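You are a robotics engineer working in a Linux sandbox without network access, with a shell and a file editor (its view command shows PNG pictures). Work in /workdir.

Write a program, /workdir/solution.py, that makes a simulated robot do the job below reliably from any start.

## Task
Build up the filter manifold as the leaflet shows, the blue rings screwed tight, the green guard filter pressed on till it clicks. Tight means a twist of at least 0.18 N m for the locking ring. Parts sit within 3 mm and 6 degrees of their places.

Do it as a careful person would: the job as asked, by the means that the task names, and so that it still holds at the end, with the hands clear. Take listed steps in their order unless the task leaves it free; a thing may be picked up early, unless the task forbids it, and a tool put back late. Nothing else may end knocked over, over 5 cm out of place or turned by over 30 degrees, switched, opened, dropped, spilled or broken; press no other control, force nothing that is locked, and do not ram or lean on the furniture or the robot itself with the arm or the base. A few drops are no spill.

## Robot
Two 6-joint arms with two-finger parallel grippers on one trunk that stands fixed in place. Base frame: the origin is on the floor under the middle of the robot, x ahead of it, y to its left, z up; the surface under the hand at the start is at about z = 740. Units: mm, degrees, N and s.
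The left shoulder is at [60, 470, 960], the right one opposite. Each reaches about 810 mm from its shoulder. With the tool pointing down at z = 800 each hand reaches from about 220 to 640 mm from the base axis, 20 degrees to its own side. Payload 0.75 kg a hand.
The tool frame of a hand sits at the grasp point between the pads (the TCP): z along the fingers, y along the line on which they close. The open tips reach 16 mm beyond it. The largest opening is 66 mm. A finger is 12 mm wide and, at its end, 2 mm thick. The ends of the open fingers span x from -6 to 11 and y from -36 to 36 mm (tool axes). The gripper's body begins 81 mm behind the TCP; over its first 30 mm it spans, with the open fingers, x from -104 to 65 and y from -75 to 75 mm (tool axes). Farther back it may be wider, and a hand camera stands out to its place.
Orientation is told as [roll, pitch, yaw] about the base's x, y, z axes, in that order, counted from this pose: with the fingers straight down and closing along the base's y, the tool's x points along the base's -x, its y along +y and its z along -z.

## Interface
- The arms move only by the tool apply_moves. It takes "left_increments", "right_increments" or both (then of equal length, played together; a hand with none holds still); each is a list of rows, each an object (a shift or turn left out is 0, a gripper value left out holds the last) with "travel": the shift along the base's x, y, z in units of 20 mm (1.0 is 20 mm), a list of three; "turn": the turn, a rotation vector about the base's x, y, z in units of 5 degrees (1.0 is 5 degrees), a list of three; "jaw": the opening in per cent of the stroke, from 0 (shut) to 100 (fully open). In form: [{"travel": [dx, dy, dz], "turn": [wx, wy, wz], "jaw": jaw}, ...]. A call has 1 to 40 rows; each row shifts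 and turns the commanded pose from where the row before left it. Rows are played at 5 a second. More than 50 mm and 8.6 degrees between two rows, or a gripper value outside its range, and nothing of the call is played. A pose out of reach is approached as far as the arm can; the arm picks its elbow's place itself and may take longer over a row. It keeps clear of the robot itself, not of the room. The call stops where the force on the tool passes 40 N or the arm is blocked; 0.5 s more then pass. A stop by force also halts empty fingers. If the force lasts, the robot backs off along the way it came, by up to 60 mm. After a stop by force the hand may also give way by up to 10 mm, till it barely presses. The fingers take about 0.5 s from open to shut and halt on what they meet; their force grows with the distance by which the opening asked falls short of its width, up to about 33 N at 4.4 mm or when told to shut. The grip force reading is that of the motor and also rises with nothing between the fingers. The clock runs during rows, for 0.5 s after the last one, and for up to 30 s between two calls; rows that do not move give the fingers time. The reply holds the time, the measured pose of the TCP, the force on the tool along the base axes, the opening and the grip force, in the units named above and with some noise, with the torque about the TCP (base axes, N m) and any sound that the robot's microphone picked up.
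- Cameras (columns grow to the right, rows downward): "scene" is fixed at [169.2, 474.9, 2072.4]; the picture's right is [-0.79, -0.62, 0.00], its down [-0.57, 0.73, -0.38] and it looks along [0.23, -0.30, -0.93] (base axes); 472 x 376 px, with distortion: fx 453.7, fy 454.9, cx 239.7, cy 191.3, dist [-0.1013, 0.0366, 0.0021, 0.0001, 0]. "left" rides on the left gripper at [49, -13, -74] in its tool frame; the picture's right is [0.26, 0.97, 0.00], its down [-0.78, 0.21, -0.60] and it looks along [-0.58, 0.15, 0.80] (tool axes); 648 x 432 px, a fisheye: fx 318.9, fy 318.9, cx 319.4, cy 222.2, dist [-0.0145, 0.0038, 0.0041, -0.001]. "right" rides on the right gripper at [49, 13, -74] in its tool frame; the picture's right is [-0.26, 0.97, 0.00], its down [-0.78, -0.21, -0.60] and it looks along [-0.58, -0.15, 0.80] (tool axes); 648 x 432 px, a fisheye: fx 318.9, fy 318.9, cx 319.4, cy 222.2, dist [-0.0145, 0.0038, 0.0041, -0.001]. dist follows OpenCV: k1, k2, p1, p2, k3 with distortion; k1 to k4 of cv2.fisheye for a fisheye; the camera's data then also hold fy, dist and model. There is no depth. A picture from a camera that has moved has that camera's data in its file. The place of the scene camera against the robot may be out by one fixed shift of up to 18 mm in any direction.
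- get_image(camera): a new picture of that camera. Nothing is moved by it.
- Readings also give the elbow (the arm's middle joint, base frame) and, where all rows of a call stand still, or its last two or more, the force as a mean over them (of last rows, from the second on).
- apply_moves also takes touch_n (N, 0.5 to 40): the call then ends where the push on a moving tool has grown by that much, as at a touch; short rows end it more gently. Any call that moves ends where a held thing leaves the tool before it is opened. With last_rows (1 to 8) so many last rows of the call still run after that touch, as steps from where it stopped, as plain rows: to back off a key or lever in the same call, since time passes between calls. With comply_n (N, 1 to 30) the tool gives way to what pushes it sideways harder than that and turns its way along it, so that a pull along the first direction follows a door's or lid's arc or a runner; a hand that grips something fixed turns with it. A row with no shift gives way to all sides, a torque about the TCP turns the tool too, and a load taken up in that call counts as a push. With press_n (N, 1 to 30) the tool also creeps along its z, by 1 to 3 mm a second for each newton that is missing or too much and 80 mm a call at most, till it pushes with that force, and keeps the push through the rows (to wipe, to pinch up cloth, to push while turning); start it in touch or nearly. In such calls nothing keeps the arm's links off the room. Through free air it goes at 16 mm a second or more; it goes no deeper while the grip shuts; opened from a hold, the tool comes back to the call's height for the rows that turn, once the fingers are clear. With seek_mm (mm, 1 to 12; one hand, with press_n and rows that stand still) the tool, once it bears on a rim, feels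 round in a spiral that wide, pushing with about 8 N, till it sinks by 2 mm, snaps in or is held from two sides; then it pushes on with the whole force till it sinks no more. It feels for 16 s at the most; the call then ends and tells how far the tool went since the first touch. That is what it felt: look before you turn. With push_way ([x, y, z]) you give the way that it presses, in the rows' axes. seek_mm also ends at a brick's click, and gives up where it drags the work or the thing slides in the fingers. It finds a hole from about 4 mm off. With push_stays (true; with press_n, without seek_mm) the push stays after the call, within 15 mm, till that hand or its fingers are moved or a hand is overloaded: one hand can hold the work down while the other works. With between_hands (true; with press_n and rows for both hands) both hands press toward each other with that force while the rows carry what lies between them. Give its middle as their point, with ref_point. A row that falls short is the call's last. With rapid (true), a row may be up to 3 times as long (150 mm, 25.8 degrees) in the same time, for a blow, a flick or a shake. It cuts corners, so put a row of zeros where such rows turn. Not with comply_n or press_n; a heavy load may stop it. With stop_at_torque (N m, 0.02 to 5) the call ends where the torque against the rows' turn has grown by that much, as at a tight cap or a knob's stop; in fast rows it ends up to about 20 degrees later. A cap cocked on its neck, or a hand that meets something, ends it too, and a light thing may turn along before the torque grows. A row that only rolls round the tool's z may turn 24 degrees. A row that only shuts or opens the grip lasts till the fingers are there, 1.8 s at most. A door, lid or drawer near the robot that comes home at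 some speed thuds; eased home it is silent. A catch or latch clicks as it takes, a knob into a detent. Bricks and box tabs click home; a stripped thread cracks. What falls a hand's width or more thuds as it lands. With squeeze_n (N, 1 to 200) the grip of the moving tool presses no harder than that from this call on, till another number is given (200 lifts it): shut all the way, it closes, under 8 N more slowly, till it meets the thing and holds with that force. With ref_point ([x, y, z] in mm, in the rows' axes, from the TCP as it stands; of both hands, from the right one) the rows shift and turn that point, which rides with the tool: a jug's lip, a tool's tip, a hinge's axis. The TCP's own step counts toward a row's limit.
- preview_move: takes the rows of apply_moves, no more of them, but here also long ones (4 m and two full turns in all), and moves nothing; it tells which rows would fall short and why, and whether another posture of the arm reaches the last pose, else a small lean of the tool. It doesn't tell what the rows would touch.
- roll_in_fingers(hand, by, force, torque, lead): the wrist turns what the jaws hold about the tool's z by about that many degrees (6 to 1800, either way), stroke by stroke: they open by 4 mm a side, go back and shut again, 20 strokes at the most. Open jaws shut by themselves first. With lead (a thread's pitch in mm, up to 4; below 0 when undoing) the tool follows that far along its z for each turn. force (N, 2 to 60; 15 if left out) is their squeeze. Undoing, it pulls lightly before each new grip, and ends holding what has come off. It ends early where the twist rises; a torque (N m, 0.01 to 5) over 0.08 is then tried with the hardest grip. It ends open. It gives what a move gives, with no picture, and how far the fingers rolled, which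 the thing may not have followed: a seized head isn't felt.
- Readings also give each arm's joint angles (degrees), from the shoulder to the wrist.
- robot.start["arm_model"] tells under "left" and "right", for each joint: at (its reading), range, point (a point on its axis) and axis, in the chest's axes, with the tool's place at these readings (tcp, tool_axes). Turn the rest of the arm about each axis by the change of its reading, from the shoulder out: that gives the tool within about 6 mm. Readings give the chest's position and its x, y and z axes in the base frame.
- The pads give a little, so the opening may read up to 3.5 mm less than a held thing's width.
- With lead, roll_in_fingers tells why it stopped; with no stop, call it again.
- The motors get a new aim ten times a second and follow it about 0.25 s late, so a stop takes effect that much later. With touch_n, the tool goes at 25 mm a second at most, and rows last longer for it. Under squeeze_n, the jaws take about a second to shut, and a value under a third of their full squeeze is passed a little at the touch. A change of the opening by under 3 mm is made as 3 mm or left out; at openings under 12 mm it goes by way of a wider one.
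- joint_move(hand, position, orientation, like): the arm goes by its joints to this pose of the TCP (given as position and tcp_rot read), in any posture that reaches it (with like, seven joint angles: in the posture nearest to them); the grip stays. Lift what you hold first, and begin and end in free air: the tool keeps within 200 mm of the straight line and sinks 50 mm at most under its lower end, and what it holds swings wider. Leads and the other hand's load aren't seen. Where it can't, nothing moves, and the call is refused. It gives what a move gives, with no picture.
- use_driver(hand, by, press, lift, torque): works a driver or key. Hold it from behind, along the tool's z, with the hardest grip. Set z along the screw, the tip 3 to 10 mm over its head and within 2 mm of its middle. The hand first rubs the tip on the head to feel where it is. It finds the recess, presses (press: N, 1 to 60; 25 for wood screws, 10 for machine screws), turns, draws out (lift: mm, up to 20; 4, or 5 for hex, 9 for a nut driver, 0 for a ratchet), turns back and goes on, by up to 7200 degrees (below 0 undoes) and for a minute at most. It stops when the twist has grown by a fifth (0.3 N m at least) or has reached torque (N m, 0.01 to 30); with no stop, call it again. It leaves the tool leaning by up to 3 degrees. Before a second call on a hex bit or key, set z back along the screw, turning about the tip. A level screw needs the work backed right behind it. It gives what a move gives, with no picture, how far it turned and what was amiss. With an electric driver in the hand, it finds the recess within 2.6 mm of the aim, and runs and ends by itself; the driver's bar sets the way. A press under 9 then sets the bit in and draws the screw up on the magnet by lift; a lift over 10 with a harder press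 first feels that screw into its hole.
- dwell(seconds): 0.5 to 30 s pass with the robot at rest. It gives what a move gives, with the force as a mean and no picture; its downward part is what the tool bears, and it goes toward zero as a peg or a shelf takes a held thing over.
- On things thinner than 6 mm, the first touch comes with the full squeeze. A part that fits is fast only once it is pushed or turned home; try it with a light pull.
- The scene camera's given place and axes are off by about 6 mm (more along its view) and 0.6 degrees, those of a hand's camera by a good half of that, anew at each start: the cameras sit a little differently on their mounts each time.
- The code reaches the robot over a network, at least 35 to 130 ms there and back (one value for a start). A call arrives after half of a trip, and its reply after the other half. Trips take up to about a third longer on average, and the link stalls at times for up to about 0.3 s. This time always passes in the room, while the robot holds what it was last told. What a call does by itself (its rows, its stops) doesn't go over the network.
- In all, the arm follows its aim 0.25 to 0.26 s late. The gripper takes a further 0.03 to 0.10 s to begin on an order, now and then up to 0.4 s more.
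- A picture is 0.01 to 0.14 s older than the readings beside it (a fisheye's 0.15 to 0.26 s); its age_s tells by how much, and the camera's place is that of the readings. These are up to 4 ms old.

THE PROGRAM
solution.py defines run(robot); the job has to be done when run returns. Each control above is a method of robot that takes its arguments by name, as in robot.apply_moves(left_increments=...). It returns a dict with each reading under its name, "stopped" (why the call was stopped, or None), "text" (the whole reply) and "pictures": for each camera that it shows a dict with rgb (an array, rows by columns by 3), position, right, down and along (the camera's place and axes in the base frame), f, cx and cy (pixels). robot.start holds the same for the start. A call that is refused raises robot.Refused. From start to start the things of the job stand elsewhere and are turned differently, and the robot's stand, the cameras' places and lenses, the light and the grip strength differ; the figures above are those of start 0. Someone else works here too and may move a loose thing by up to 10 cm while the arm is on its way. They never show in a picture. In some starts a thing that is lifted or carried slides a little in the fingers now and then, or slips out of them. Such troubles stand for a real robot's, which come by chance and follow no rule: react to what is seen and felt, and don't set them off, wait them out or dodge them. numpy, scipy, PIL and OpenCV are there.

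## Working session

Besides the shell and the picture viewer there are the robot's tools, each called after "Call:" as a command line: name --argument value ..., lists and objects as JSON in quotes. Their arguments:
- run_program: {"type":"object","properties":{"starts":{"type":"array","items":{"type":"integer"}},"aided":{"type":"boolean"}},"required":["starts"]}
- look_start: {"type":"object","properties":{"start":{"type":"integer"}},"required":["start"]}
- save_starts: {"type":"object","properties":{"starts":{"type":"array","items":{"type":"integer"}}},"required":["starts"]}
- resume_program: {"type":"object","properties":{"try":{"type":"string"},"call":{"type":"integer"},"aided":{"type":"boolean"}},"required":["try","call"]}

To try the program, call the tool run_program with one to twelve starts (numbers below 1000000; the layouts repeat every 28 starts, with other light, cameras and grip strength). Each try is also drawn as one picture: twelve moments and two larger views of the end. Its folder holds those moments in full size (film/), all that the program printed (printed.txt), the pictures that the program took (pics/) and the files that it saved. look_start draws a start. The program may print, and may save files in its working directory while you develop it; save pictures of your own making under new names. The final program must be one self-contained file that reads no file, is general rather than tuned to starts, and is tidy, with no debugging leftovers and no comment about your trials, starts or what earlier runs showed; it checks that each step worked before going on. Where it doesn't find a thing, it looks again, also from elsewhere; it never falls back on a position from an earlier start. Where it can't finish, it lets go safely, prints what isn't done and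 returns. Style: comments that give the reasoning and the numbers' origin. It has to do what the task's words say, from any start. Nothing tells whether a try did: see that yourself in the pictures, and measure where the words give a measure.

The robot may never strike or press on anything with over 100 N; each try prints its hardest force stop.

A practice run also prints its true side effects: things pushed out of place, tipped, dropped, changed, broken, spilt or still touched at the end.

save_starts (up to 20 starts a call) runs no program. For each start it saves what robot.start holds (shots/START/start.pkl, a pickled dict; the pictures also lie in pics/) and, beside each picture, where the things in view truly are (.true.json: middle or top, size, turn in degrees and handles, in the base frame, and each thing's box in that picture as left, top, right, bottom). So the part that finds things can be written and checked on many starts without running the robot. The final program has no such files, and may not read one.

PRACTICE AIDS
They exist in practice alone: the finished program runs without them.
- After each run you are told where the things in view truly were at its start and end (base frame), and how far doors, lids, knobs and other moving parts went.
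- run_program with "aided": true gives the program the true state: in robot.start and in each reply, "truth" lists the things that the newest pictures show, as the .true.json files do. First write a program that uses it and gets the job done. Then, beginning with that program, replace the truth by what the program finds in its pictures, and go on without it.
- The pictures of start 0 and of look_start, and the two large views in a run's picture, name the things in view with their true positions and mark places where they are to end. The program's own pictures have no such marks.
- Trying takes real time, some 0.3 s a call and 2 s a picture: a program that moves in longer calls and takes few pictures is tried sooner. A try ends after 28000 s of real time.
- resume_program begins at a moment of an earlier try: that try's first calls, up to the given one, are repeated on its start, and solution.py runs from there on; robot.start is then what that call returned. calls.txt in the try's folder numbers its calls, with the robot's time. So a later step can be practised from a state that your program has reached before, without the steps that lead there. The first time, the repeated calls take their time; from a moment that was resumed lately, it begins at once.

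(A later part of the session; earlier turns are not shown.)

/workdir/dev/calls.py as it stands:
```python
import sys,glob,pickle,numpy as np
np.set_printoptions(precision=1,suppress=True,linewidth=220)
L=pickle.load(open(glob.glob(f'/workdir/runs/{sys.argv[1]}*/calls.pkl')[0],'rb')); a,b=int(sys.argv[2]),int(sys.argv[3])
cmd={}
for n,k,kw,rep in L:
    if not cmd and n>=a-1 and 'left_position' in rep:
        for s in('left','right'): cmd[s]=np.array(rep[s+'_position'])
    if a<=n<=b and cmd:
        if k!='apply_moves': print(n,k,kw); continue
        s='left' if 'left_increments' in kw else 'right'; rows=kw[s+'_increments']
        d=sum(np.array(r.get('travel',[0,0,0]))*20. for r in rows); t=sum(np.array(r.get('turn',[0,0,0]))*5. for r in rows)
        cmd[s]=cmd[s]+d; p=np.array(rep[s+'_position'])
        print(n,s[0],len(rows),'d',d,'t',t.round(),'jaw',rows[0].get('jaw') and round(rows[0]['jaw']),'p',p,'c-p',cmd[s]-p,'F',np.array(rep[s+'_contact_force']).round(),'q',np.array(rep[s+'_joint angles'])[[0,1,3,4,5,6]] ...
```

```bash
cd /workdir/dev; sed -n '120,190p' ../runs/048_start83/printed.txt | cut -c1-330; ls ../runs/048_start83 | tr '\n' ' ' | cut -c1-3000; cat vs.py
```

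```text
 sight bung [-0.1  0.1  0.1] deg 0.0 0.52 60
PLACED head [-0.1  0.5  0.6] deg 0.4 0.68 234 1
== DONE fetch head call 413 t 564.9 cpu 48
PLAN frit left [416.5  43.2 757. ] slant 15 cost 5.5 [542.  143.4 739.1]
 route [ 0. -0. 40.  0.  0.  0.] cost 40
hover [-0.   0.8 -0.9] deg 0.7 0.77
(-2.2 0.0 17.1|-1)(-1.0 -0.1 4.5|-1)(-0.5 -0.0 0.2|-0)shut [0.7 0.3 0.7] 34.30
inspect [ 0.2  0.  -0.4] deg 2.5 0.62 w 34.30
 route [ 0. -0. 40.  0.  0.  0.] cost 40
inspect [ 0.9  0.2 -0.3] deg 1.2 0.54 w 34.30
 sight head [-0.2  0.3 -0.2] deg 1.1 0.63 192
(0.1 -0.7 14.5|-1)(-0.7 -0.6 2.6|0)(0.1 -0.6 2.6|-2)(-1.2 -0.2 -0.2|-3)(0.0 -0.4 0.2|-2) >(0.1 -0.4 6.2|-2)(1.2 -1.4 5.2|1)(1.1 -1.5 5.3|2) sight head [ 0.5  0.1 -0.1] deg 1.4 0.71 151
PLACED frit [ 0.5 -2.7  2.1] deg 8.0 0.71 84 1
 sight head [-0.3  0.   1.6] deg 1.0 0.70 305
PLACED frit [ 0.4 -2.4  1.7] deg 7.7 0.67 169 2
 route [-0.  0.  0.  0.  0. 40.] cost 40
 sight head [-0.2 -0.1 -0.3] deg 1.1 0.67 448
PLACED frit [ 0.5 -2.5  1.7] deg 7.2 0.67 265 3
trying again: the frit does not sit right
(-1.5 -0.5 13.4|-0)(-1.9 -0.6 2.0|-0)(-1.1 -0.4 -0.2|0) >(-1.1 -0.4 10.8|0)(-0.0 -0.2 7.8|-0)(0.7 0.1 6.8|2)(0.9 0.1 6.6|2) >(3.4 -3.5 0.1|-0)(1.1 -1.7 -0.5|-3)(-1.0 -0.3 -1.2|-5) sight head [-0.2  0.  -1.3] deg 1.0 0.68 150
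PLACED frit [ 0.1 -0.1 -0.8] deg 2.1 0.86 61 1
== DONE take_off call 453 t 620.9 cpu 51
PLAN frit right [416.3 -26.9 757. ] slant 22 cost 6.6 [540.2 -58.7 741.9]
hover [ 1.   0.7 -0.9] deg 0.5 0.68
(-4.9 -1.5 9.3|1)(-0.9 -1.6 3.1|0)(-0.1 -0.9 3.2|-0)(-0.2 -0.9 1.0|-0)shut [ 1.4 -0.7  1.8] 34.60
inspect [ 0.1  0.6 -0.7] deg 2.1 0.64 w 34.60
 route [  0.   0.   0. -14. -15.  45.] cost 50
inspect [ 0.2  0.8 -1.2] deg 0.7 0.76 w 34.60
 sight head [ 0.1 -0.5  0.6] deg 1.1 0.75 209
(2.0 0.7 17.8|1)(-1.4 0.4 4.0|-2)(-0.7 0.2 2.6|-1)(0.2 0.2 0.7|0) >(0.3 0.2 6.7|0)(0.4 0.2 6.7|0)(1.0 0.9 5.6|-1)(1.6 2.2 4.7|0) sight head [ 0.5 -1.  -0.7] deg 1.0 0.69 118
PLACED frit [-0.9 -0.   0.5] deg 1.6 0.79 65 1
== DONE fetch frit call 477 t 655.2 cpu 53
PLAN frit left [416.9 113.4 757. ] slant 30 cost 8.0 [540.8  43.8 740.3]
hover [-0.4 -0.3 -0.6] deg 1.3 0.55
(-3.8 4.8 9.3|-1)(-0.7 0.3 3.5|0)(-0.8 0.3 -0.4|1)shut [0.6 0.8 0.5] 34.30
inspect [ 0.   0.2 -0.2] deg 0.3 0.81 w 34.30
 route [  0.   0.   0. -17.  18.  43.] cost 50
inspect [ 2.  -0.2  1.8] deg 2.1 0.62 w 34.30
 sight head [-0.6  1.  -0.9] deg 1.3 0.70 174
(0.8 -1.5 10.1|-9)trying again: the frit slipped out of the fingers
 route [ 0. -0.  0.  0.  0.  0.] cost 30
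 route [ 0.  0.  0.  0. -0. 40.] cost 40
 sight cup [-0.2  2.4 -1. ] deg 0.0 0.74 93
PLACED bung [ 0.   0.4 -1.1] deg 2.8 0.67 108 2
 sight bung [-0.5 -0.1  0.9] deg 0.0 0.64 113
PLACED head [ 0.3  0.  -0. ] deg 0.3 0.75 274 2
 sight head [-0.8  0.9  0.3] deg 0.4 0.77 296
PLACED frit [-0.2  0.1 -0.1] deg 1.6 0.79 105 2
== DONE check_stack call 496 t 689.5 cpu 55
 route [ 0. -0. 40.  6. -3. 73.] cost 114
 sight cup [ 0.2 -0.4 -0.3] deg 0.1 0.56 114
PLACED bung [-0.2 -1.1 -0.3] deg 1.8 0.61 121 2
 sight bung [-0.2  0.3  0.2] deg 0.0 0.60 127
PLACED head [-0.  -0.2  0.1] deg 0.8 0.39 388 2
 sight head [ 1.2 -0.8  0.6] deg 1.5 0.48 367
PLACED frit [-1.   0.5  0.9] deg 1.2 0.00 140 2
== DONE check_stack call 500 t 697.5 cpu 56
 route [ 0. -0. 40.  0.  0.  0.] cost 40
 sight cup [-0.1 -0.4  0.6] deg 0.0 0.42 38
PLACED bung [-1.3 -0.1  1.7] deg 2.9 0.78 35 2
 sight bung [-0.3  0.1  1.7] deg 0.0 0.76 36
PLACED head [-0.5 -0.2  0.3] deg 1.1 0.64 317 2
 sight head [-0.1 -0.6  1.9] deg 1.1 0.65 343
PLACED frit [-0.1 -0.  -0.5] deg 1.7 0.82 121 2
== DONE check_stack call 504 t 704.9 cpu 56
HUNT [frit]
 route [ 0. -0. 40.  0.  0.  0.] cost 40
hunted []
== DONE hunt call 510 t 717.5 cpu 61
trying again: no hand can take a frit to its place
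trying again: no hand can take a frit to its place
calls.pkl calls.txt ck_133.pkl ck_178.pkl ck_228.pkl ck_256.pkl ck_298.pkl ck_347.pkl ck_383.pkl ck_413.pkl ck_453.pkl ck_477.pkl ck_496.pkl ck_500.pkl ck_504.pkl ck_51.pkl ck_510.pkl ck_72.pkl ck_93.pkl film film.png looks.pkl pics printed.txt solution.py v0054_funnel_hover.jpg v0060_funnel_held.jpg v0072_funnel_down.jpg v0075_head_hover.jpg v0081_head_held.jpg v0093_head_down.jpg v0096_guard_hover.jpg v0102_guard_held.jpg v0105_guard_over.jpg v0133_guard_placed.jpg v0136_bung_hover.jpg v0142_bung_held.jpg v0144_bung_over.jpg v0178_bung_placed.jpg v0180_bung_hover.jpg v0186_bung_held.jpg v0188_bung_over.jpg v0228_bung_placed.jpg v0230_bung_hover.jpg v0244_bung_held.jpg v0256_bung_down.jpg v0259_bung_hover.jpg v0265_bung_held.jpg v0268_bung_over.jpg v0298_bung_placed.jpg v0301_head_hover.jpg v0307_head_held.jpg v0309_head_over.jpg v0321_head_over.jpg v0347_head_placed.jpg v0349_head_hover.jpg v0363_head_held.jpg v0366_head_over.jpg v0383_head_placed.jpg v0385_head_hover.jpg v0392_head_held.jpg v0395_head_over.jpg v0413_head_placed.jpg v0415_frit_hover.jpg v0421_frit_held.jpg v0423_frit_over.jpg v0435_frit_placed.jpg v0437_frit_placed.jpg v0439_frit_placed.jpg v0453_frit_placed.jpg v0456_frit_hover.jpg v0463_frit_held.jpg v0465_frit_over.jpg v0477_frit_placed.jpg v0480_frit_hover.jpg v0486_frit_held.jpg v0489_frit_over.jpg v0496_bung_placed.jpg v0496_frit_placed.jpg v0496_head_placed.jpg v0500_bung_placed.jpg v0500_frit_placed.jpg v0500_head_placed.jpg v0504_bung_placed.jpg v0504_frit_placed.jpg v0504_head_placed.jpg 
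import sys,glob,cv2,numpy as np
d=sys.argv[1]; fs=[f for f in sorted(glob.glob(f'/workdir/runs/{d}*/v*.jpg')) if len(sys.argv)<3 or any(a in f for a in sys.argv[2].split(','))]
if len(sys.argv)>3: fs=eval('fs['+sys.argv[3]+']')
ims=[]
for f in fs:
    im=cv2.imread(f)[200:864,290:1010]; im=cv2.resize(im,None,fx=.6,fy=.6,interpolation=cv2.INTER_AREA); cv2.putText(im,f.split('/')[-1][1:-4],(3,14),0,.5,(0,255,0),1); ims.append(im)
n=min(4,len(ims)); ims+=[ims[0]*0]*(-len(ims)%n); cv2.imwrite('/tmp/a.png',np.vstack([np.hstack(ims[i:i+n]) for i in range(0,len(ims),n)]))
```

```bash
cd /workdir/dev; grep -n "" ../runs/048_start82/printed.txt | sed -n '/PLAN frit/,/PLAN funnel/p' | cut -c1-400 | head -60; cat src/50_plan.py
```

```text
91:PLAN frit left [313.3  46.6 757. ] slant 0 cost 5.4 [437.1 147.5 741. ]
92: route [ 0. -0.  0.  0. -0. 40.] cost 40
93:hover [-0.1 -0.  -0.7] deg 0.3 0.69
94:(0.5 -1.1 13.8|-0)(-1.3 1.7 2.1|-1)(0.0 0.2 2.0|-1)(-0.3 -0.2 1.6|-0)(-0.3 -0.2 1.1|1)shut [-0.3 -0.2  1.2] 34.30
95:inspect [-0.5  0.4  2.8] deg 3.1 0.76 w 34.30
96: route [ 0. -0. 40.  0.  0.  0.] cost 40
97:inspect [-0.2  0.4 -0.1] deg 7.9 0.71 w 34.30
98: sight head [ 1.9 -0.4  0.1] deg 0.2 0.64 116
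99:(-1.6 -0.3 9.5|-8)(-0.4 -0.3 5.6|-5)(0.4 -0.5 2.1|-0)(-0.9 -0.2 1.0|-2)(0.9 -0.4 3.0|-0)(0.9 -0.4 3.1|-2)(0.1 -0.4 3.1|-1)(0.8 -0.3 2.2|-0)(0.1 -0.3 2.3|-2)(0.3 -0.3 2.4|-1)(0.4 -0.3 2.5|-1)(0.2 -0.3 0.9|-4) >(0.2 -0.3 6.9|-4)(0.1 -0.1 4.4|-1)(0.8 -0.6 4.0|6) sight head [-0.3  0.2 -1.5] deg 0.5 0.50 129
100:PLACED frit [-1.2  0.1  1.6] deg 1.4 0.79 74 1
101:== DONE fetch frit call 313 t 440.0 cpu 42
102:PLAN frit right [313.5 -23.9 757. ] slant 15 cost 5.5 [438.3 -52.3 740.4]
103:hover [ 0.7  0.9 -0.4] deg 0.1 0.72
104:(-1.4 -0.7 10.0|-0)(-0.5 -0.6 4.0|0)(-0.5 -0.8 1.3|-1)shut [ 1.2 -0.4  1.5] 34.30
105:inspect [-0.6 -0.1 -0.7] deg 2.2 0.74 w 34.30
106: route [  0.   0.   0.  -9. -11.  48.] cost 50
107:inspect [-0.4  0.3 -0.6] deg 0.3 0.79 w 34.30
108: sight head [ 0.9 -0.4 -0.9] deg 0.7 0.65 180
109:(-0.9 1.0 13.8|-0)(-0.1 1.1 5.2|-1)(-1.2 0.3 1.9|-3)(0.0 0.3 2.0|-1)(0.1 0.2 1.8|0)(0.2 0.3 1.8|-1)(0.3 0.3 1.8|-0)(0.9 0.2 1.1|0)(0.8 0.3 2.0|-0)(0.8 0.3 2.4|-2)(0.7 0.4 2.4|-2)(0.7 -0.2 2.5|-2)(-0.5 -0.5 0.1|-3) >(-0.4 -0.5 6.1|-3)(1.0 -1.6 5.4|1) sight head [-0.4  0.4 -0.5] deg 1.1 0.71 134
110:PLACED frit [3.2 0.5 1.9] deg 8.7 0.75 85 1
111: sight head [-0.2 -0.1  0.7] deg 1.0 0.65 311
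112:PLACED frit [3.  0.5 1.9] deg 7.1 0.78 172 2
113: route [-0.  0.  0.  0.  0. 40.] cost 40
114: sight head [0.1 0.2 0.2] deg 0.8 0.68 451
115:PLACED frit [3.  0.5 1.8] deg 7.4 0.77 262 3
116:trying again: the frit does not sit right
117:(-0.4 0.9 13.5|0)(-1.1 -0.2 3.3|1)(0.1 0.3 1.0|-0) >(0.1 0.3 12.0|-0)(-0.6 0.8 7.8|-1)(0.6 -0.1 7.9|3) >(3.3 -2.6 -0.5|-1)(0.8 1.2 -0.9|-3) sight head [ 0.2 -0.  -1.6] deg 1.0 0.76 123
118:PLACED frit [2.1 0.7 1.4] deg 7.9 0.72 80 1
119: sight head [-0.3 -0.   1.1] deg 1.0 0.61 313
120:PLACED frit [1.8 0.5 1.9] deg 5.4 0.68 174 2
121: route [ 0.  0.  0.  0.  0. 40.] cost 40
122: sight head [-0.1 -0.   0.3] deg 0.8 0.66 456
123:PLACED frit [1.9 0.8 1.7] deg 6.4 0.74 263 3
124:trying again: the frit did not slide in
125:(0.9 -0.7 13.6|-1)(-2.9 -0.2 0.5|-1)(-0.3 0.3 0.7|-0) >(-0.3 0.3 11.7|-0)(1.0 0.2 9.0|0)(0.4 0.2 7.6|1)(0.8 0.2 7.6|3) >(3.8 -2.1 -0.0|0)(1.6 -1.6 -0.8|-4)(-0.5 -1.3 -0.5|-5)(-3.7 1.7 0.2|-7) sight head [ 0.2 -0.  -0.5] deg 0.6 0.68 132
126:PLACED frit [-0.8 -0.4 -0. ] deg 1.0 0.83 73 1
127:== DONE take_off call 378 t 536.5 cpu 47
128:PLAN frit left [313.2 116.6 757.1] slant 15 cost 5.7 [438.6  47.7 740.9]
129:hover [-0.  -0.8 -1.2] deg 0.7 0.75
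130:(-3.0 2.5 11.0|-0)(0.0 -0.4 4.7|-0)(0.3 -0.9 2.1|1)(0.2 0.5 1.1|0)shut [-0.1  1.7  1.3] 34.30
131:inspect [ 0.6  0.4 -0.5] deg 2.8 0.67 w 34.30
132: route [  0.   0.   0. -10.  11.  48.] cost 50
133:inspect [-0.1  0.4  0.6] deg 1.3 0.66 w 34.30
134: sight head [ 0.  -0.2 -0.3] deg 1.0 0.68 176
135:(0.3 0.2 16.1|-0)(-0.1 0.1 5.0|-0)(-0.0 0.1 1.4|0) >(0.0 0.1 7.4|0)(0.9 -0.1 5.6|0)(0.6 0.0 4.2|0)(0.6 -0.6 3.4|2) sight head [0.3 0.6 0.1] deg 1.1 0.74 126
136:PLACED frit [-0.  -0.2 -0.7] deg 2.8 0.85 53 1
137:== DONE fetch frit call 401 t 570.4 cpu 48
138:PLAN funnel right [ 444.7 -193.4  771. ] slant 15 cost 0.7 [438.3 -52.3 740.4]
# ----------------------------------------------------------------------------- planning

TIPS = np.array([3.0, 0, 16])  # the middle between the fingertips (tool frame)
PINCH = TIPS - (0, 0, 5)  # where parts are held
SLANTS = np.arange(-172.5, 181, 7.5) * DEG
TURNS, FINE_TURNS = np.arange(0, 360, 15) * DEG, np.arange(0, 360, 5) * DEG
HOVER = 65.0  # from this far back the hand camera shows a part whole, clear of the fingers
CRAMPED = 1.5  # mm of room, beyond what is asked to spare, that are too few for the wide opening

# Where each part is taken: the height of the pinch on its outline, its width there, the most that
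# the fingers may slant against its axis when it is fitted, the squeeze (N; 200 is the hardest
# grip) and by how much pads and part give under that. A bung goes oval under more than a light grip.
Grip = collections.namedtuple("Grip", "height width slant squeeze give", defaults=(200, 2))
GRIPS = {"guard": Grip(24.5, 43.6, 38 * DEG), "bung": Grip(24, 42, 38 * DEG, 8, 4),
         "head": Grip(48, 49.8, 46 * DEG), "frit": Grip(6.5, 35.8, 38 * DEG),
         "funnel": Grip(45, 42.6, 46 * DEG), "ring": Grip(10, 58.2, 46 * DEG),
         "unit": Grip(67.8, 58.2, 46 * DEG), "lid": Grip(19, 13.4, 46 * DEG)}

# The gripper's body as seen by the other hand (tool frame): rails, the two cameras, the wrist.
BODY = [((-32, 32), (-75, 75), (-115, -81)), ((-107, -30), (-26, 26), (-140, -85)),
        ((30, 68), (-32, 32), (-110, -70)), ((-38, 38), (-42, 42), (-230, -115))]
ROBOT = [box((-230, 182), (-600, 600), (760, 835)), box((-40, 135), (395, 545), (835, 990)),
         box((-40, 135), (-545, -395), (835, 990))]


def opening(kind, cramped=False):
    return min(66.0, GRIPS[kind].width + (9 if cramped else 18))


@functools.lru_cache(None)
def hand_points(width):
    """Points on the hand, and the extra room (mm) that each asks for: more far from the tips."""
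    points = []
    for z in (16.1, 10, 3, -5, -14, -24, -34, -44, -52, -66):
        x0, x1, y0, y1 = (np.interp(-z, -FINGER[[0, 1, 3, 4], 0], FINGER[[0, 1, 3, 4], k]) for k in range(1, 5))
        across = np.linspace(x0, x1, int((x1 - x0) / 11) + 2)
        points += [box(across, side * (width / 2 + np.array([y0, y1])), [z]) for side in (-1, 1)]
    for solid in BODY:
        grid = box(*(np.linspace(low, high, int((high - low) / 24) + 2) for low, high in solid))
        points.append(grid[np.isclose(grid[..., None], solid).any((1, 2))])
    points = np.vstack(points)
    return points, np.interp(-points[:, 2], (0, 70), (0, 7))


def room(X, spare, obstacles, most=30.0, floor=TABLE - 4):
    """The least gap between each set of points (..., n, 3) and the bench or the obstacles.

    The bench counts as 4 mm lower, as its height is well known and touching it does no harm."""
    flat = X.reshape(-1, 3)
    x, y, z = columns = np.ascontiguousarray(flat.T, np.float32)
    gaps, least, greatest = flat[:, 2] - floor, columns.min(1), columns.max(1)
    for obstacle in obstacles:
        skin = obstacle.skin
        low, high = np.float32(skin.min(0) - most - 8), np.float32(skin.max(0) + most + 8)
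        if (low < greatest).all() and (high > least).all():
            near = np.flatnonzero((z < high[2]) & (x > low[0]) & (x < high[0]) & (y > low[1]) & (y < high[1]))
            gaps[near] = np.minimum(gaps[near], obstacle.gap(flat[near]))
    return np.minimum((gaps.reshape(X.shape[:-1]) - spare).min(-1), most)


def hand_room(p, R, width, obstacles, load=None, care=1.0, most=30.0):
    """The gap round the hand in these poses, with the points of a load (tool frame)."""
    points, spare = hand_points(round(width))
    spare = care * spare
    if load is not None:
        points, spare = np.vstack([points, load]), np.r_[spare, np.zeros(len(load))]
    return room(p[..., None, :] + points @ np.swapaxes(R, -1, -2), spare, obstacles, most)


def strain(q):
    """How awkward a posture is: near or past the joints' ends, far from those of the calibration,
    or stretched out, where each millimetre takes the elbow a long way and it sticks."""
    margin = np.minimum(q - LOWEST, HIGHEST - q) / DEG
    return ((2 * np.maximum(0, 1 - margin / 14) ** 2 + 6 * np.maximum(0, -margin)).sum(-1)
            + (np.maximum(0, 62 - q[..., 2] / DEG) / 14) ** 2
            + (q[..., 3] / (70 * DEG)) ** 2 + (q[..., 5] / (120 * DEG)) ** 2)


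def gap_cost(gap):
    return np.where(gap > 0.5, 24 / (np.abs(gap) + 1) ** 1.3 - 0.4, np.inf)


def pose_costs(arm, p, R, kind, obstacles, rise=45.0):
    """What it costs to handle a part in these tool poses; infinite where the hand can't get in and out.

    The open hand comes and goes along its fingers, the laden one from `rise` mm above. Where
    it is cramped, a narrower opening and less room to spare will do, at a price."""
    back = R[..., 2]
    ways = np.stack([p, p - HOVER * back, p + UP * rise, p - 0.4 * HOVER * back, p + UP * rise / 2])
    costs = strain(arm.joints(ways[:3], np.stack([R] * 3), slack=3.5 * DEG)).max(0) + 4 * (1 + back[..., 2]) ** 2
    good = np.isfinite(costs) & (back[..., 2] < -np.cos(63 * DEG))
    costs[~good] = np.inf
    if good.any():
        ways, R = ways[:, good], R[good]
        gap = hand_room(ways, R, opening(kind), obstacles, most=14).min(0)
        extra, cramped = gap_cost(gap), (gap > -9) & (gap <= CRAMPED)
        if cramped.any():
            gap = hand_room(ways[:, cramped], R[cramped], opening(kind, True), obstacles, care=0.4, most=10).min(0)
            extra[cramped] = 7 + gap_cost(gap)
        costs[good] += extra
    return costs


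def jaw_for(p, R, kind, obstacles):
    return opening(kind, hand_room(np.array([p, p - 0.4 * HOVER * R[:, 2]]), np.array([R, R]), opening(kind),
                                   obstacles).min() <= CRAMPED)


def grasp_axes(axis, slant=SLANTS[:, None], turn=TURNS):
    """Tool axes that pinch a thing across its axis, slanted against it and turned about it."""
    return frame_of(axis) @ about(2, turn) @ about(1, -slant) @ DOWN


def grasp_place(thing, R, height=None):
    return thing.at(height or GRIPS[thing.kind].height) - R @ PINCH


def grasp_costs(arm, thing, obstacles, rise=45.0, turns=TURNS):
    """Costs by slant and turn."""
    R = grasp_axes(thing.axis, turn=turns)
    return pose_costs(arm, grasp_place(thing, R), R, thing.kind, obstacles, rise)


def best_stroke(costs):
    """(cost, first index, steps) of the best clockwise sweep through these costs by turn."""
    return min((costs[np.arange(first - steps, first + 1)].max() + 30 / steps, first, steps)
               for first in range(len(TURNS)) for steps in range(1, 9))


def hand_blocks(p, R):
    """An open hand as an obstacle for the other."""
    return [Block(p + corners @ R.T)
            for corners in [box(*solid) for solid in BODY] + [block.corners for block in finger_blocks(66)]]


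def route(arm, goal, width, obstacles, load=None):
    """Joint waypoints to the goal: straight if that is clear, else by way of a pose above or
    behind each end. Nothing may pass between empty fingers, as they may be closing."""
    ends = np.array([arm.q, goal])
    if load is None:
        load = box([TIPS[0]], np.linspace(-width, width, 7) / 2, (16, 3, -14))
    places, axes = arm.tool(ends)
    at_ends = hand_room(places, axes, width, obstacles, load)

    def leg(a, b):
        """Its length, the room that it lacks (mm), and whether it would touch something."""
        p, R = arm.tool(np.linspace(a, b, int(np.abs(b - a).max() / (2.5 * DEG)) + 3))
        gaps, far = hand_room(p, R, width, obstacles, load), np.linalg.norm(p[:, None] - places, axis=2)
        # The arm cuts corners and trails by up to 20 mm; near the ends there may be less room.
        lack = (np.minimum(22, (at_ends - 1 + 0.4 * far).min(1)) - gaps).max()
        return (np.linalg.norm(np.diff(p, axis=0), axis=1).sum(), max(lack, 0),
                (gaps < np.minimum(6, (at_ends - 5 + 0.1 * far).min(1))).any())

    exits = []
    for q, p, R in zip(ends, places, axes):
        steps = np.vstack([np.outer((40, 90, 150), UP), np.outer((50, 110), -R[:, 2])])
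        outs = np.vstack([q - np.outer((0, 7, 14, 24, 36), np.eye(6)[1]) * DEG,
                          arm.joints(p + steps, np.array([R] * len(steps)))])
        exits.append([(out, *leg(q, out)) for out in outs if np.isfinite(out).all()])
    # A millimetre of room is worth 60 mm of way.
    offers = sorted(((one[1] + two[1] + 60 * max(one[2], two[2]), one, two) for one, two in itertools.product(*exits)
                     if not (one[3] or two[3])), key=lambda offer: offer[0])
    best, least = None, np.inf
    for cost, one, two in offers:
        if cost < least:
            _, lack, touches = leg(one[0], two[0])
            cost = one[1] + two[1] + 60 * max(one[2], two[2], lack)
            if cost < least and not touches:
                best, least = [ends[0], one[0], two[0], goal], cost
    if best is None:
        raise Trouble("no clear way for the %s arm" % arm.side)
    note(' route', np.round(np.array([arm.tool(q)[0] - p for q, p in zip(best[1:3], places)]).ravel()), 'cost %.0f' % least) if least > 0 else None  #D
    return [b for a, b in zip(best, best[1:]) if np.abs(b - a).max() > 1e-6] or [goal]


def vantage(arm, point, distance, obstacles, shunned=(), load=None):
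    """(cost, joints) of the best pose to see the point from, unlike the shunned eyes."""
    R = about(2, TURNS) @ about(1, -np.arange(-15, 50, 10)[:, None] * DEG) @ DOWN
    way = R @ unit(np.array([0, 0, 80.0]) - arm.lens)  # just below the fingertips in the picture
    eye = point - way * distance
    p = eye - R @ arm.lens
    q = arm.joints(p, R)
    costs = np.nan_to_num(strain(q) + 0.4 * np.abs(q - arm.q).sum(-1), nan=np.inf)
    for other in shunned:
        costs += 6 * np.maximum(0, 1 - angle(way, unit(point - other)) / (40 * DEG))
    good = np.isfinite(costs)
    if good.any():
        sight = point - way[good][:, None] * np.arange(45, distance, 8)[:, None]
        costs[good] += (np.where(hand_room(p[good], R[good], 66, obstacles, load) > 18, 0, np.inf)
                        + 0.3 * np.maximum(0, 18 - room(sight, 0, obstacles)))
    best = np.unravel_index(costs.argmin(), costs.shape)
    return costs[best], q[best]
```

```bash
cd /workdir/dev; python3 vs.py 048_start83 frit -12:; python3 calls.py 048_start83 486 493 | cut -c1-400; cat src/10_arm.py
```

```text
486 get_image {'camera': 'left'}
487 l 13 d [125.4 -69.7  90. ] t [ 2. -3. 36.] jaw None p [539.1  45.9 897.5] c-p [-3.5  0.7  2.3] F [-8.  8. -2.] q [41.5 44.5 56.7  0.3 51.2 -5.6] w 34.3  
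488 l 5 d [ -0.7  -1.3 -16.7] t [-0. -0. -0.] jaw None p [538.7  45.4 880.5] c-p [-3.8 -0.1  2.6] F [-7.  6. -2.] q [41.5 45.3 58.5  0.1 48.3 -5.4] w 34.3  
489 get_image {'camera': 'left'}
490 l 3 d [-1.4  1.6  8.2] t [-3.  0.  0.] jaw None p [536.8  45.  878. ] c-p [-3.3  1.9 13.3] F [ 15. -13.  -3.] q [41.  44.4 61.2  3.1 45.4 -6.8] w 34.3  
491 l 2 d [-0.6  2.1 -9.5] t [0. 0. 0.] jaw None p [536.   46.1 871.4] c-p [-3.1  2.9 10.4] F [ 2. -0. -1.] q [40.9 44.3 62.9  3.7 43.3 -7.4] w 0.0 stopped in row 2 (left hand): the held thing left the tool; the commanded pose is now the measured one 
492 l 8 d [-8.9  9.5 21.3] t [0. 0. 0.] jaw None p [526.6  54.8 887.1] c-p [-2.6  3.7 16. ] F [10. -8. -1.] q [40.9 40.7 66.2  3.7 44.2 -7.5] w 0.0  
493 l 7 d [-29.7 -46.8  -0.8] t [-11.  -9. -16.] jaw 100 p [496.2   7.5 887.1] c-p [-1.9  4.2 15.2] F [ 6. -5. -2.] q [ 42.7  38.1  77.1  30.5  25.8 -42.6] w 66.0  
import collections
import contextlib
import functools
import itertools

import cv2
import numpy as np
from scipy.ndimage import map_coordinates
from scipy.optimize import least_squares
from scipy.spatial import ConvexHull
from scipy.spatial.transform import Rotation

DEG = np.pi / 180
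UP = np.array([0.0, 0.0, 1.0])
TABLE = 740.0  # the bench top; the arms are calibrated against it, so it is 740 by definition


class Trouble(Exception):
    """A step did not work; the caller looks again and tries anew."""


class Unseen(Trouble):
    """No arm can get a view of a place."""


# ----------------------------------------------------------------------------- geometry

def unit(v):
    return v / (np.linalg.norm(v, axis=-1, keepdims=True) + 1e-12)


def angle(a, b):
    return np.arccos(np.clip((a * b).sum(-1), -1, 1))


def about(axis, turn):
    """Rotation matrices about x, y or z (0, 1, 2) for any array of angles."""
    turn = np.asarray(turn, float)
    i, j = (axis + 1) % 3, (axis + 2) % 3
    R = np.zeros(turn.shape + (3, 3))
    R[..., axis, axis] = 1
    R[..., i, i] = R[..., j, j] = np.cos(turn)
    R[..., j, i], R[..., i, j] = np.sin(turn), -np.sin(turn)
    return R


def spin(vector):
    return Rotation.from_rotvec(vector).as_matrix()


def spin_between(R_from, R_to):
    return Rotation.from_matrix(R_to @ np.swapaxes(R_from, -1, -2)).as_rotvec()


def nearest_rotation(M):
    u, _, vt = np.linalg.svd(M)
    return u @ vt


def frame_of(axis):
    """A frame with z along the axis and y level."""
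    y = np.cross(UP, axis)
    y = unit(y) if np.linalg.norm(y) > 0.05 else unit(np.cross(axis, [1.0, 0, 0]))
    return np.array([np.cross(y, axis), y, axis]).T


# ----------------------------------------------------------------------------- arms

# Link lengths and joint ranges are those of robot.start["arm_model"], the ranges less 4 degrees or
# more. The joints are waist, shoulder, elbow, forearm roll, wrist pitch and wrist roll. The elbow
# keeps 17 degrees from straight and the wrist 14 from straight, where the robot's own controller stalls.
UPPER_ARM, FOREARM, HAND = np.array([60.0, 0, 300]), 300.0, 199.7
LOWEST = np.array([-120, -90, 28, -120, 14, -168]) * DEG
HIGHEST = np.array([120, 66, 170, 120, 121, 168]) * DEG
TOOL_IN_HAND = np.array([[0, 0, 1.0], [0, 1, 0], [-1, 0, 0]])
DOWN = np.diag([-1.0, 1, -1])  # the tool at roll, pitch and yaw 0

STIFFNESS = np.array([65.0, 250, 230, 35, 85, 10])  # N m per rad, from pushing on the bench
FRICTION_SHOWN = 0.55  # the share of a joint's friction that shows in the force reading
IDLE_TORQUE = np.array([0, -0.06, -0.03, 0, 0, 0])  # what it shows at rest, per N m on the shoulder
TRUST_FELT = np.array([0, 0.2, 0.2, 0, 0.3, 0])  # for the other joints it is too noisy
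CUBE = np.array(list(itertools.product(np.linspace(-1, 1, 11), repeat=3)))
# Samples of the chance errors in a step: the command is rounded (0.4 mm), and friction varies.
JITTER = np.linalg.qr(np.random.default_rng(0).normal(size=(9, 9)))[0] * 3 * np.r_[[0.4] * 3, [0.12] * 6]
JITTER = np.vstack([JITTER, -JITTER])

# What the calibration finds for each arm, and the spread to expect of it (mm, rad, rad per N m).
ZERO, SHIFT, LEAN, FLEX = slice(0, 6), slice(6, 9), slice(9, 11), slice(11, 15)
LENS_SHIFT, LENS_TURN = slice(15, 18), slice(18, 21)
ERROR_SPREAD = np.r_[[2.5 * DEG] * 6, [4.0] * 3, [0.5 * DEG] * 2,
                     np.array([0.1, 0.1, 0.3, 0.4]) * DEG, 3.2, 2.0, 3.5, [0.25 * DEG] * 3]


def links(q):
    """Elbow, wrist and TCP (from the shoulder), the tool's axes and the joints' axes."""
    upper = about(2, q[..., 0]) @ about(1, q[..., 1])
    fore = upper @ about(1, q[..., 2] - np.pi / 2)
    rolled = fore @ about(0, q[..., 3])
    hand = rolled @ about(1, q[..., 4]) @ about(0, q[..., 5])
    elbow = upper @ UPPER_ARM
    wrist = elbow + FOREARM * fore[..., 0]
    axes = np.stack([UP + 0 * elbow, upper[..., 1], upper[..., 1], fore[..., 0], rolled[..., 1],
                     hand[..., 0]], -2)
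    return elbow, wrist, wrist + HAND * hand[..., 0], hand @ TOOL_IN_HAND, axes


def solve_joints(p, R):
    """Elbow-up joints for tool poses given from the shoulder; a straight arm beyond reach."""
    wrist = p - HAND * R[..., 2]
    d, upper = np.linalg.norm(wrist, axis=-1), np.linalg.norm(UPPER_ARM)
    crank = np.arctan2(UPPER_ARM[0], UPPER_ARM[2])
    rise = np.arccos(np.clip((upper ** 2 + d ** 2 - FOREARM ** 2) / (2 * upper * d), -1, 1))
    bend = np.arccos(np.clip((upper ** 2 + FOREARM ** 2 - d ** 2) / (2 * upper * FOREARM), -1, 1))
    waist = np.arctan2(wrist[..., 1], wrist[..., 0])
    shoulder = np.arctan2(np.hypot(wrist[..., 0], wrist[..., 1]), wrist[..., 2]) - rise - crank
    elbow = np.pi - bend + crank
    fore = about(2, waist) @ about(1, shoulder + elbow - np.pi / 2)
    M = np.swapaxes(fore, -1, -2) @ R @ TOOL_IN_HAND.T
    return np.stack([waist, shoulder, elbow, np.arctan2(M[..., 1, 0], -M[..., 2, 0]),
                     np.arccos(np.clip(M[..., 0, 0], -1, 1)),
                     np.arctan2(M[..., 0, 1], M[..., 0, 2])], -1)


def weight_torques(q):
    """Rough torques (N m) of the arm's weight on shoulder, elbow, forearm roll and wrist pitch."""
    elbow, wrist, tcp, _, axes = links(q)
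    hand = 9.0 * 0.45 * (tcp - wrist)  # about 9 N a link, near its middle
    fore = hand + 9.0 * 1.5 * (wrist - elbow)
    moments = np.stack([fore + 9.0 * 2.5 * elbow, fore, hand, hand], -2)
    return (np.cross(moments, -UP) * axes[..., 1:5, :]).sum(-1) / 1000


def friction(q):
    """How far each joint trails its command while it slides, measured by stepping the command.

    The shoulder's gear binds the more, the more weight it bears."""
    return np.array([0.16, 0.15 + 0.078 * abs(weight_torques(q)[0]), 0.47, 0.14, 0.19, 0.15]) * DEG


class Arm:
    """One arm. Joint values are always those that the motors read; poses are true ones."""

    def __init__(self, robot, side):
        self.robot, self.side = robot, side
        self.sign = 1 if side == "left" else -1
        self.shoulder = np.array([60.0, 470 * self.sign, 960])
        # The hand camera as the task gives it, with the digits that the pictures' data add.
        self.lens = np.array([48.5, -12.85 * self.sign, -73.7])
        self.lens_axes = nearest_rotation(np.array([[0.2559 * self.sign, 0.9667, 0],
                                                    [-0.7759, 0.2053 * self.sign, -0.5966],
                                                    [-0.5767, 0.1528 * self.sign, 0.8025]]).T)
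        self.error = np.zeros(len(ERROR_SPREAD))
        self.lag = np.zeros(6)  # how far the command is thought to be ahead of each joint
        self.load = None  # the part in the fingers, in the tool's frame
        self.sounds = []
        self.other = None
        self.read(robot.start)

    def read(self, reply):
        side = self.side
        R = Rotation.from_euler("xyz", reply[side + "_tcp_rot"], degrees=True).as_matrix() @ DOWN
        self.q = solve_joints(np.array(reply[side + "_position"]) - self.shoulder, R)
        self.width = float(reply[side + "_gripper_width"])
        self.reply = reply

    def _base(self, error):
        return self.shoulder + error[SHIFT], spin([*error[LEAN], 0])

    def tool(self, q=None, error=None):
        """True place and axes of the tool."""
        error = self.error if error is None else error
        q = (self.q if q is None else q) + error[ZERO]
        q[..., 1:5] += error[FLEX] * weight_torques(q)
        origin, lean = self._base(error)
        _, _, p, R, _ = links(q)
        return origin + p @ lean.T, lean @ R

    def camera(self, q, error=None):
        error = self.error if error is None else error
        p, R = self.tool(q, error)
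        return (p + R @ (self.lens + error[LENS_SHIFT]),
                R @ spin(error[LENS_TURN]) @ self.lens_axes)

    def joints(self, p, R, slack=0.0):
        """Joint readings that put the tool truly there; NaN where the arm can't."""
        origin, lean = self._base(self.error)
        bent = solve_joints((p - origin) @ lean, lean.T @ R)
        q = bent.copy()
        for _ in range(2):
            q[..., 1:5] = bent[..., 1:5] - self.error[FLEX] * weight_torques(q)
        q -= self.error[ZERO]
        return np.where(((q >= LOWEST - slack) & (q <= HIGHEST + slack)).all(-1, keepdims=True), q, np.nan)

    def call(self, rows, **options):
        try:
            self.read(self.robot.apply_moves(**{self.side + "_increments": rows}, **options))
        except self.robot.Refused as refusal:
            raise Trouble("a move was refused: %s" % refusal)
        command = self.other.q + self.other.lag  # it stays, even if the other arm has been pushed
        self.other.read(self.reply)
        self.other.lag = command - self.other.q
        self.sounds.append(str(self.reply.get("heard")))
        if self.load is not None and self.width < 0.55 * GRIPS[self.load.kind].width:
            kind, self.load = self.load.kind, None
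            raise Trouble("the %s slipped out of the fingers" % kind)
        return self.reply

    def play(self, commands, turning=True, jaw=None, **options):
        """Take the command through these joint sets, one a row; gives why it stopped, if it did."""
        if not np.isfinite(commands).all():
            raise Trouble("out of the %s arm's reach" % self.side)
        way = [self.q + self.lag]
        for command in commands:  # a row may shift by 50 mm and turn by 8.6 degrees at most
            _, _, p, R, _ = links(np.array([way[-1], command]))
            count = max(np.linalg.norm(p[1] - p[0]) / 46, np.linalg.norm(spin_between(*R)) / (8 * DEG))
            way += list(np.linspace(way[-1], command, int(count) + 2)[1:])
        _, _, p, R, _ = links(np.array(way))
        # The robot rounds each row's shift to 0.1 mm; rounding the sum keeps that from adding up.
        rows = [{"travel": (shift / 20).tolist()} for shift in np.diff(np.round(p - p[0], 1), axis=0)]
        for row, turn in zip(rows, spin_between(R[:-1], R[1:]) if turning else ()):
            row["turn"] = (turn / (5 * DEG)).tolist()
        if jaw is not None:
            rows[0]["jaw"] = float(np.clip(jaw / 0.66, 0, 100))
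        for first in range(0, len(rows), 40):
            self.lag = np.zeros(6)  # a stop or a slip sets the command back to where the arm is
            stopped = self.call(rows[first:first + 40], **options)["stopped"]
            if stopped:
                return stopped
        self.lag = commands[-1] - self.q
        return None

    def follow(self, legs, jaw=None, rest=True, force=0.0, **options):
        """Go through (joints, mm per row) legs, the command leading each joint by its friction.

        To come to rest the lead is taken back at the end, so that no joint creeps on. With a
        force, the tool bears down with that on what it holds."""
        if not np.isfinite([goal for goal, _ in legs]).all():
            raise Trouble("out of the %s arm's reach" % self.side)
        start, commands = self.q, []
        for goal, step in legs:
            _, _, p, R, _ = links(np.linspace(start, goal, 5))
            count = 4 * max(np.linalg.norm(np.diff(p, axis=0), axis=1).max() / step,
                            np.linalg.norm(spin_between(R[:-1], R[1:]), axis=1).max()
                            / (min(step, 18) * 0.36 * DEG))
            # The command's jitter does the last quarter of it.
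            lead = 0.75 * np.clip((goal - start) / (0.3 * DEG), -1, 1) * friction(goal)
            lead += self.yielding(goal, PINCH, force)
            commands += list(np.linspace(start, goal, int(count) + 2)[1:] + lead)
            slid, start = np.abs(goal - start) > 1.2 * DEG, goal
        stopped = self.play(commands + [commands[-1]] * (1 + rest) + [start] * rest, jaw=jaw, **options)
        if stopped:
            raise Trouble("the %s arm was stopped: %s" % (self.side, stopped))
        if not force:
            # The arm's sag changes on the way, so the command is now best known from where the
            # joints that slid have come to rest, and from the torques.
            self.lag = np.clip(np.where(slid, lead * (not rest), self.lag), -friction(self.q), friction(self.q))
            self.lag += 2.5 * TRUST_FELT * (self.felt() - self.lag)

    def nudge(self, point, way, force=0.0):
        """Move a point that rides with the tool by a short way, and bear down on it with this force.

        A joint only slides once its command is more than its friction away, and till then the
        others move the tool astray. So the shift of the command is chosen by what all the joints
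        will make of it. It is not turned, which would more than double its jitter."""
        levers, band, was = self.levers(point), friction(self.q), self.q
        _, _, (here, p), (axes, R), _ = links(np.array([self.q, self.q + self.lag]))
        ahead = solve_joints(p + way + np.eye(4, 3, -1), R)
        wanted, per_mm = solve_joints(here + way, axes) - self.q, ahead[1:] - ahead[0]
        if not ahead[:, 2].min() > LOWEST[2] - 12 * DEG:
            raise Trouble("out of the %s arm's reach" % self.side)
        slack = ahead[0] - self.q - self.yielding(self.q, point, force)
        jitter, best = JITTER[:, :3] @ per_mm + JITTER[:, 3:] * band, (wanted - slack)[:3]
        for size in (2.0, 0.5, 0.12):
            shifts = (best + size * DEG * CUBE) @ np.linalg.inv(per_mm[:, :3])
            pull = slack + (shifts @ per_mm)[:, None] + jitter
            slides = pull - 0.96 * np.clip(pull, -band, band)  # within its friction a joint creeps by 4 %
            misses = ((slides - wanted) @ levers * (1, 1, 0.5)) ** 2
            choice = shifts[(misses.sum(2).mean(1) + 0.002 * (shifts ** 2).sum(1)).argmin()]
            best = choice @ per_mm[:, :3]
        count = int(np.linalg.norm(way) / 8 + np.linalg.norm(choice) / 16) + 1
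        stopped = self.play(solve_joints(p + np.linspace(0, way + choice, count + 1)[1:], R), turning=False)
        if stopped:
            raise Trouble("the %s arm was stopped: %s" % (self.side, stopped))
        if self.bearing() < 2:  # the tool is free, so the joints that slid trail by just their friction
            edge = np.where(np.abs(self.q - was) > 0.2 * DEG, np.sign(self.q - was) * band,
                            np.clip(self.lag, -band, band))
            self.lag += 0.5 * (edge - self.lag)
        self.lag += TRUST_FELT * (self.felt() - self.lag)

    def aim(self, command, step):
        """Take the command itself to these joints, whatever the arm does."""
        start = self.q + self.lag
        count = int(np.nan_to_num(np.linalg.norm(links(command)[2] - links(start)[2])) / step) + 2
        return self.play(np.linspace(start, command, count)[1:])

    def at(self, point):
        """Where a point is that rides with the tool."""
        p, R = self.tool()
        return p + R @ point

    def levers(self, point):
        """How far such a point moves (mm) per radian of each joint."""
        p, R = self.tool(self.q + np.eye(7, 6, -1) * 1e-4)
        places = p + R @ point
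        return (places[1:] - places[0]) / 1e-4

    def torques(self):
        """The joints' torques (N m) beyond the arm's weight, worked back from the force reading."""
        elbow, wrist, _, _, axes = links(self.q)
        arms = np.cross(axes, wrist - np.array([0 * elbow, 0 * elbow, elbow, wrist, wrist, wrist]))
        torques = -arms @ self.reply[self.side + "_contact_force"] / 1000 - axes @ self.reply[self.side + "_ft_torque"]
        return torques - IDLE_TORQUE * abs(weight_torques(self.q)[0])

    def felt(self):
        """How far each command is ahead of its joint, going by the torques."""
        torques, band = self.torques(), friction(self.q)
        rubbing = np.clip(torques / (FRICTION_SHOWN * STIFFNESS), -band, band)
        return rubbing + torques / STIFFNESS - FRICTION_SHOWN * rubbing

    def bearing(self):
        """About the force (N) with which the tool bears down: the shoulder's torque beyond its friction."""
        beyond = self.torques()[1] - FRICTION_SHOWN * STIFFNESS[1] * friction(self.q)[1]
        return -1000 * beyond / self.levers(np.zeros(3))[1, 2]

    def yielding(self, q, point, force):
        """How far the joints give way when such a point bears down with this force."""
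        p, R = self.tool(q + np.eye(7, 6, -1) * 1e-4)
        heights = (p + R @ point)[:, 2]
        return force * (heights[0] - heights[1:]) / 1e-4 / 1000 / STIFFNESS

    def sideways(self):
        """The way that the waist moves the hand."""
        return np.array([-np.sin(self.q[0]), np.cos(self.q[0]), 0])
```

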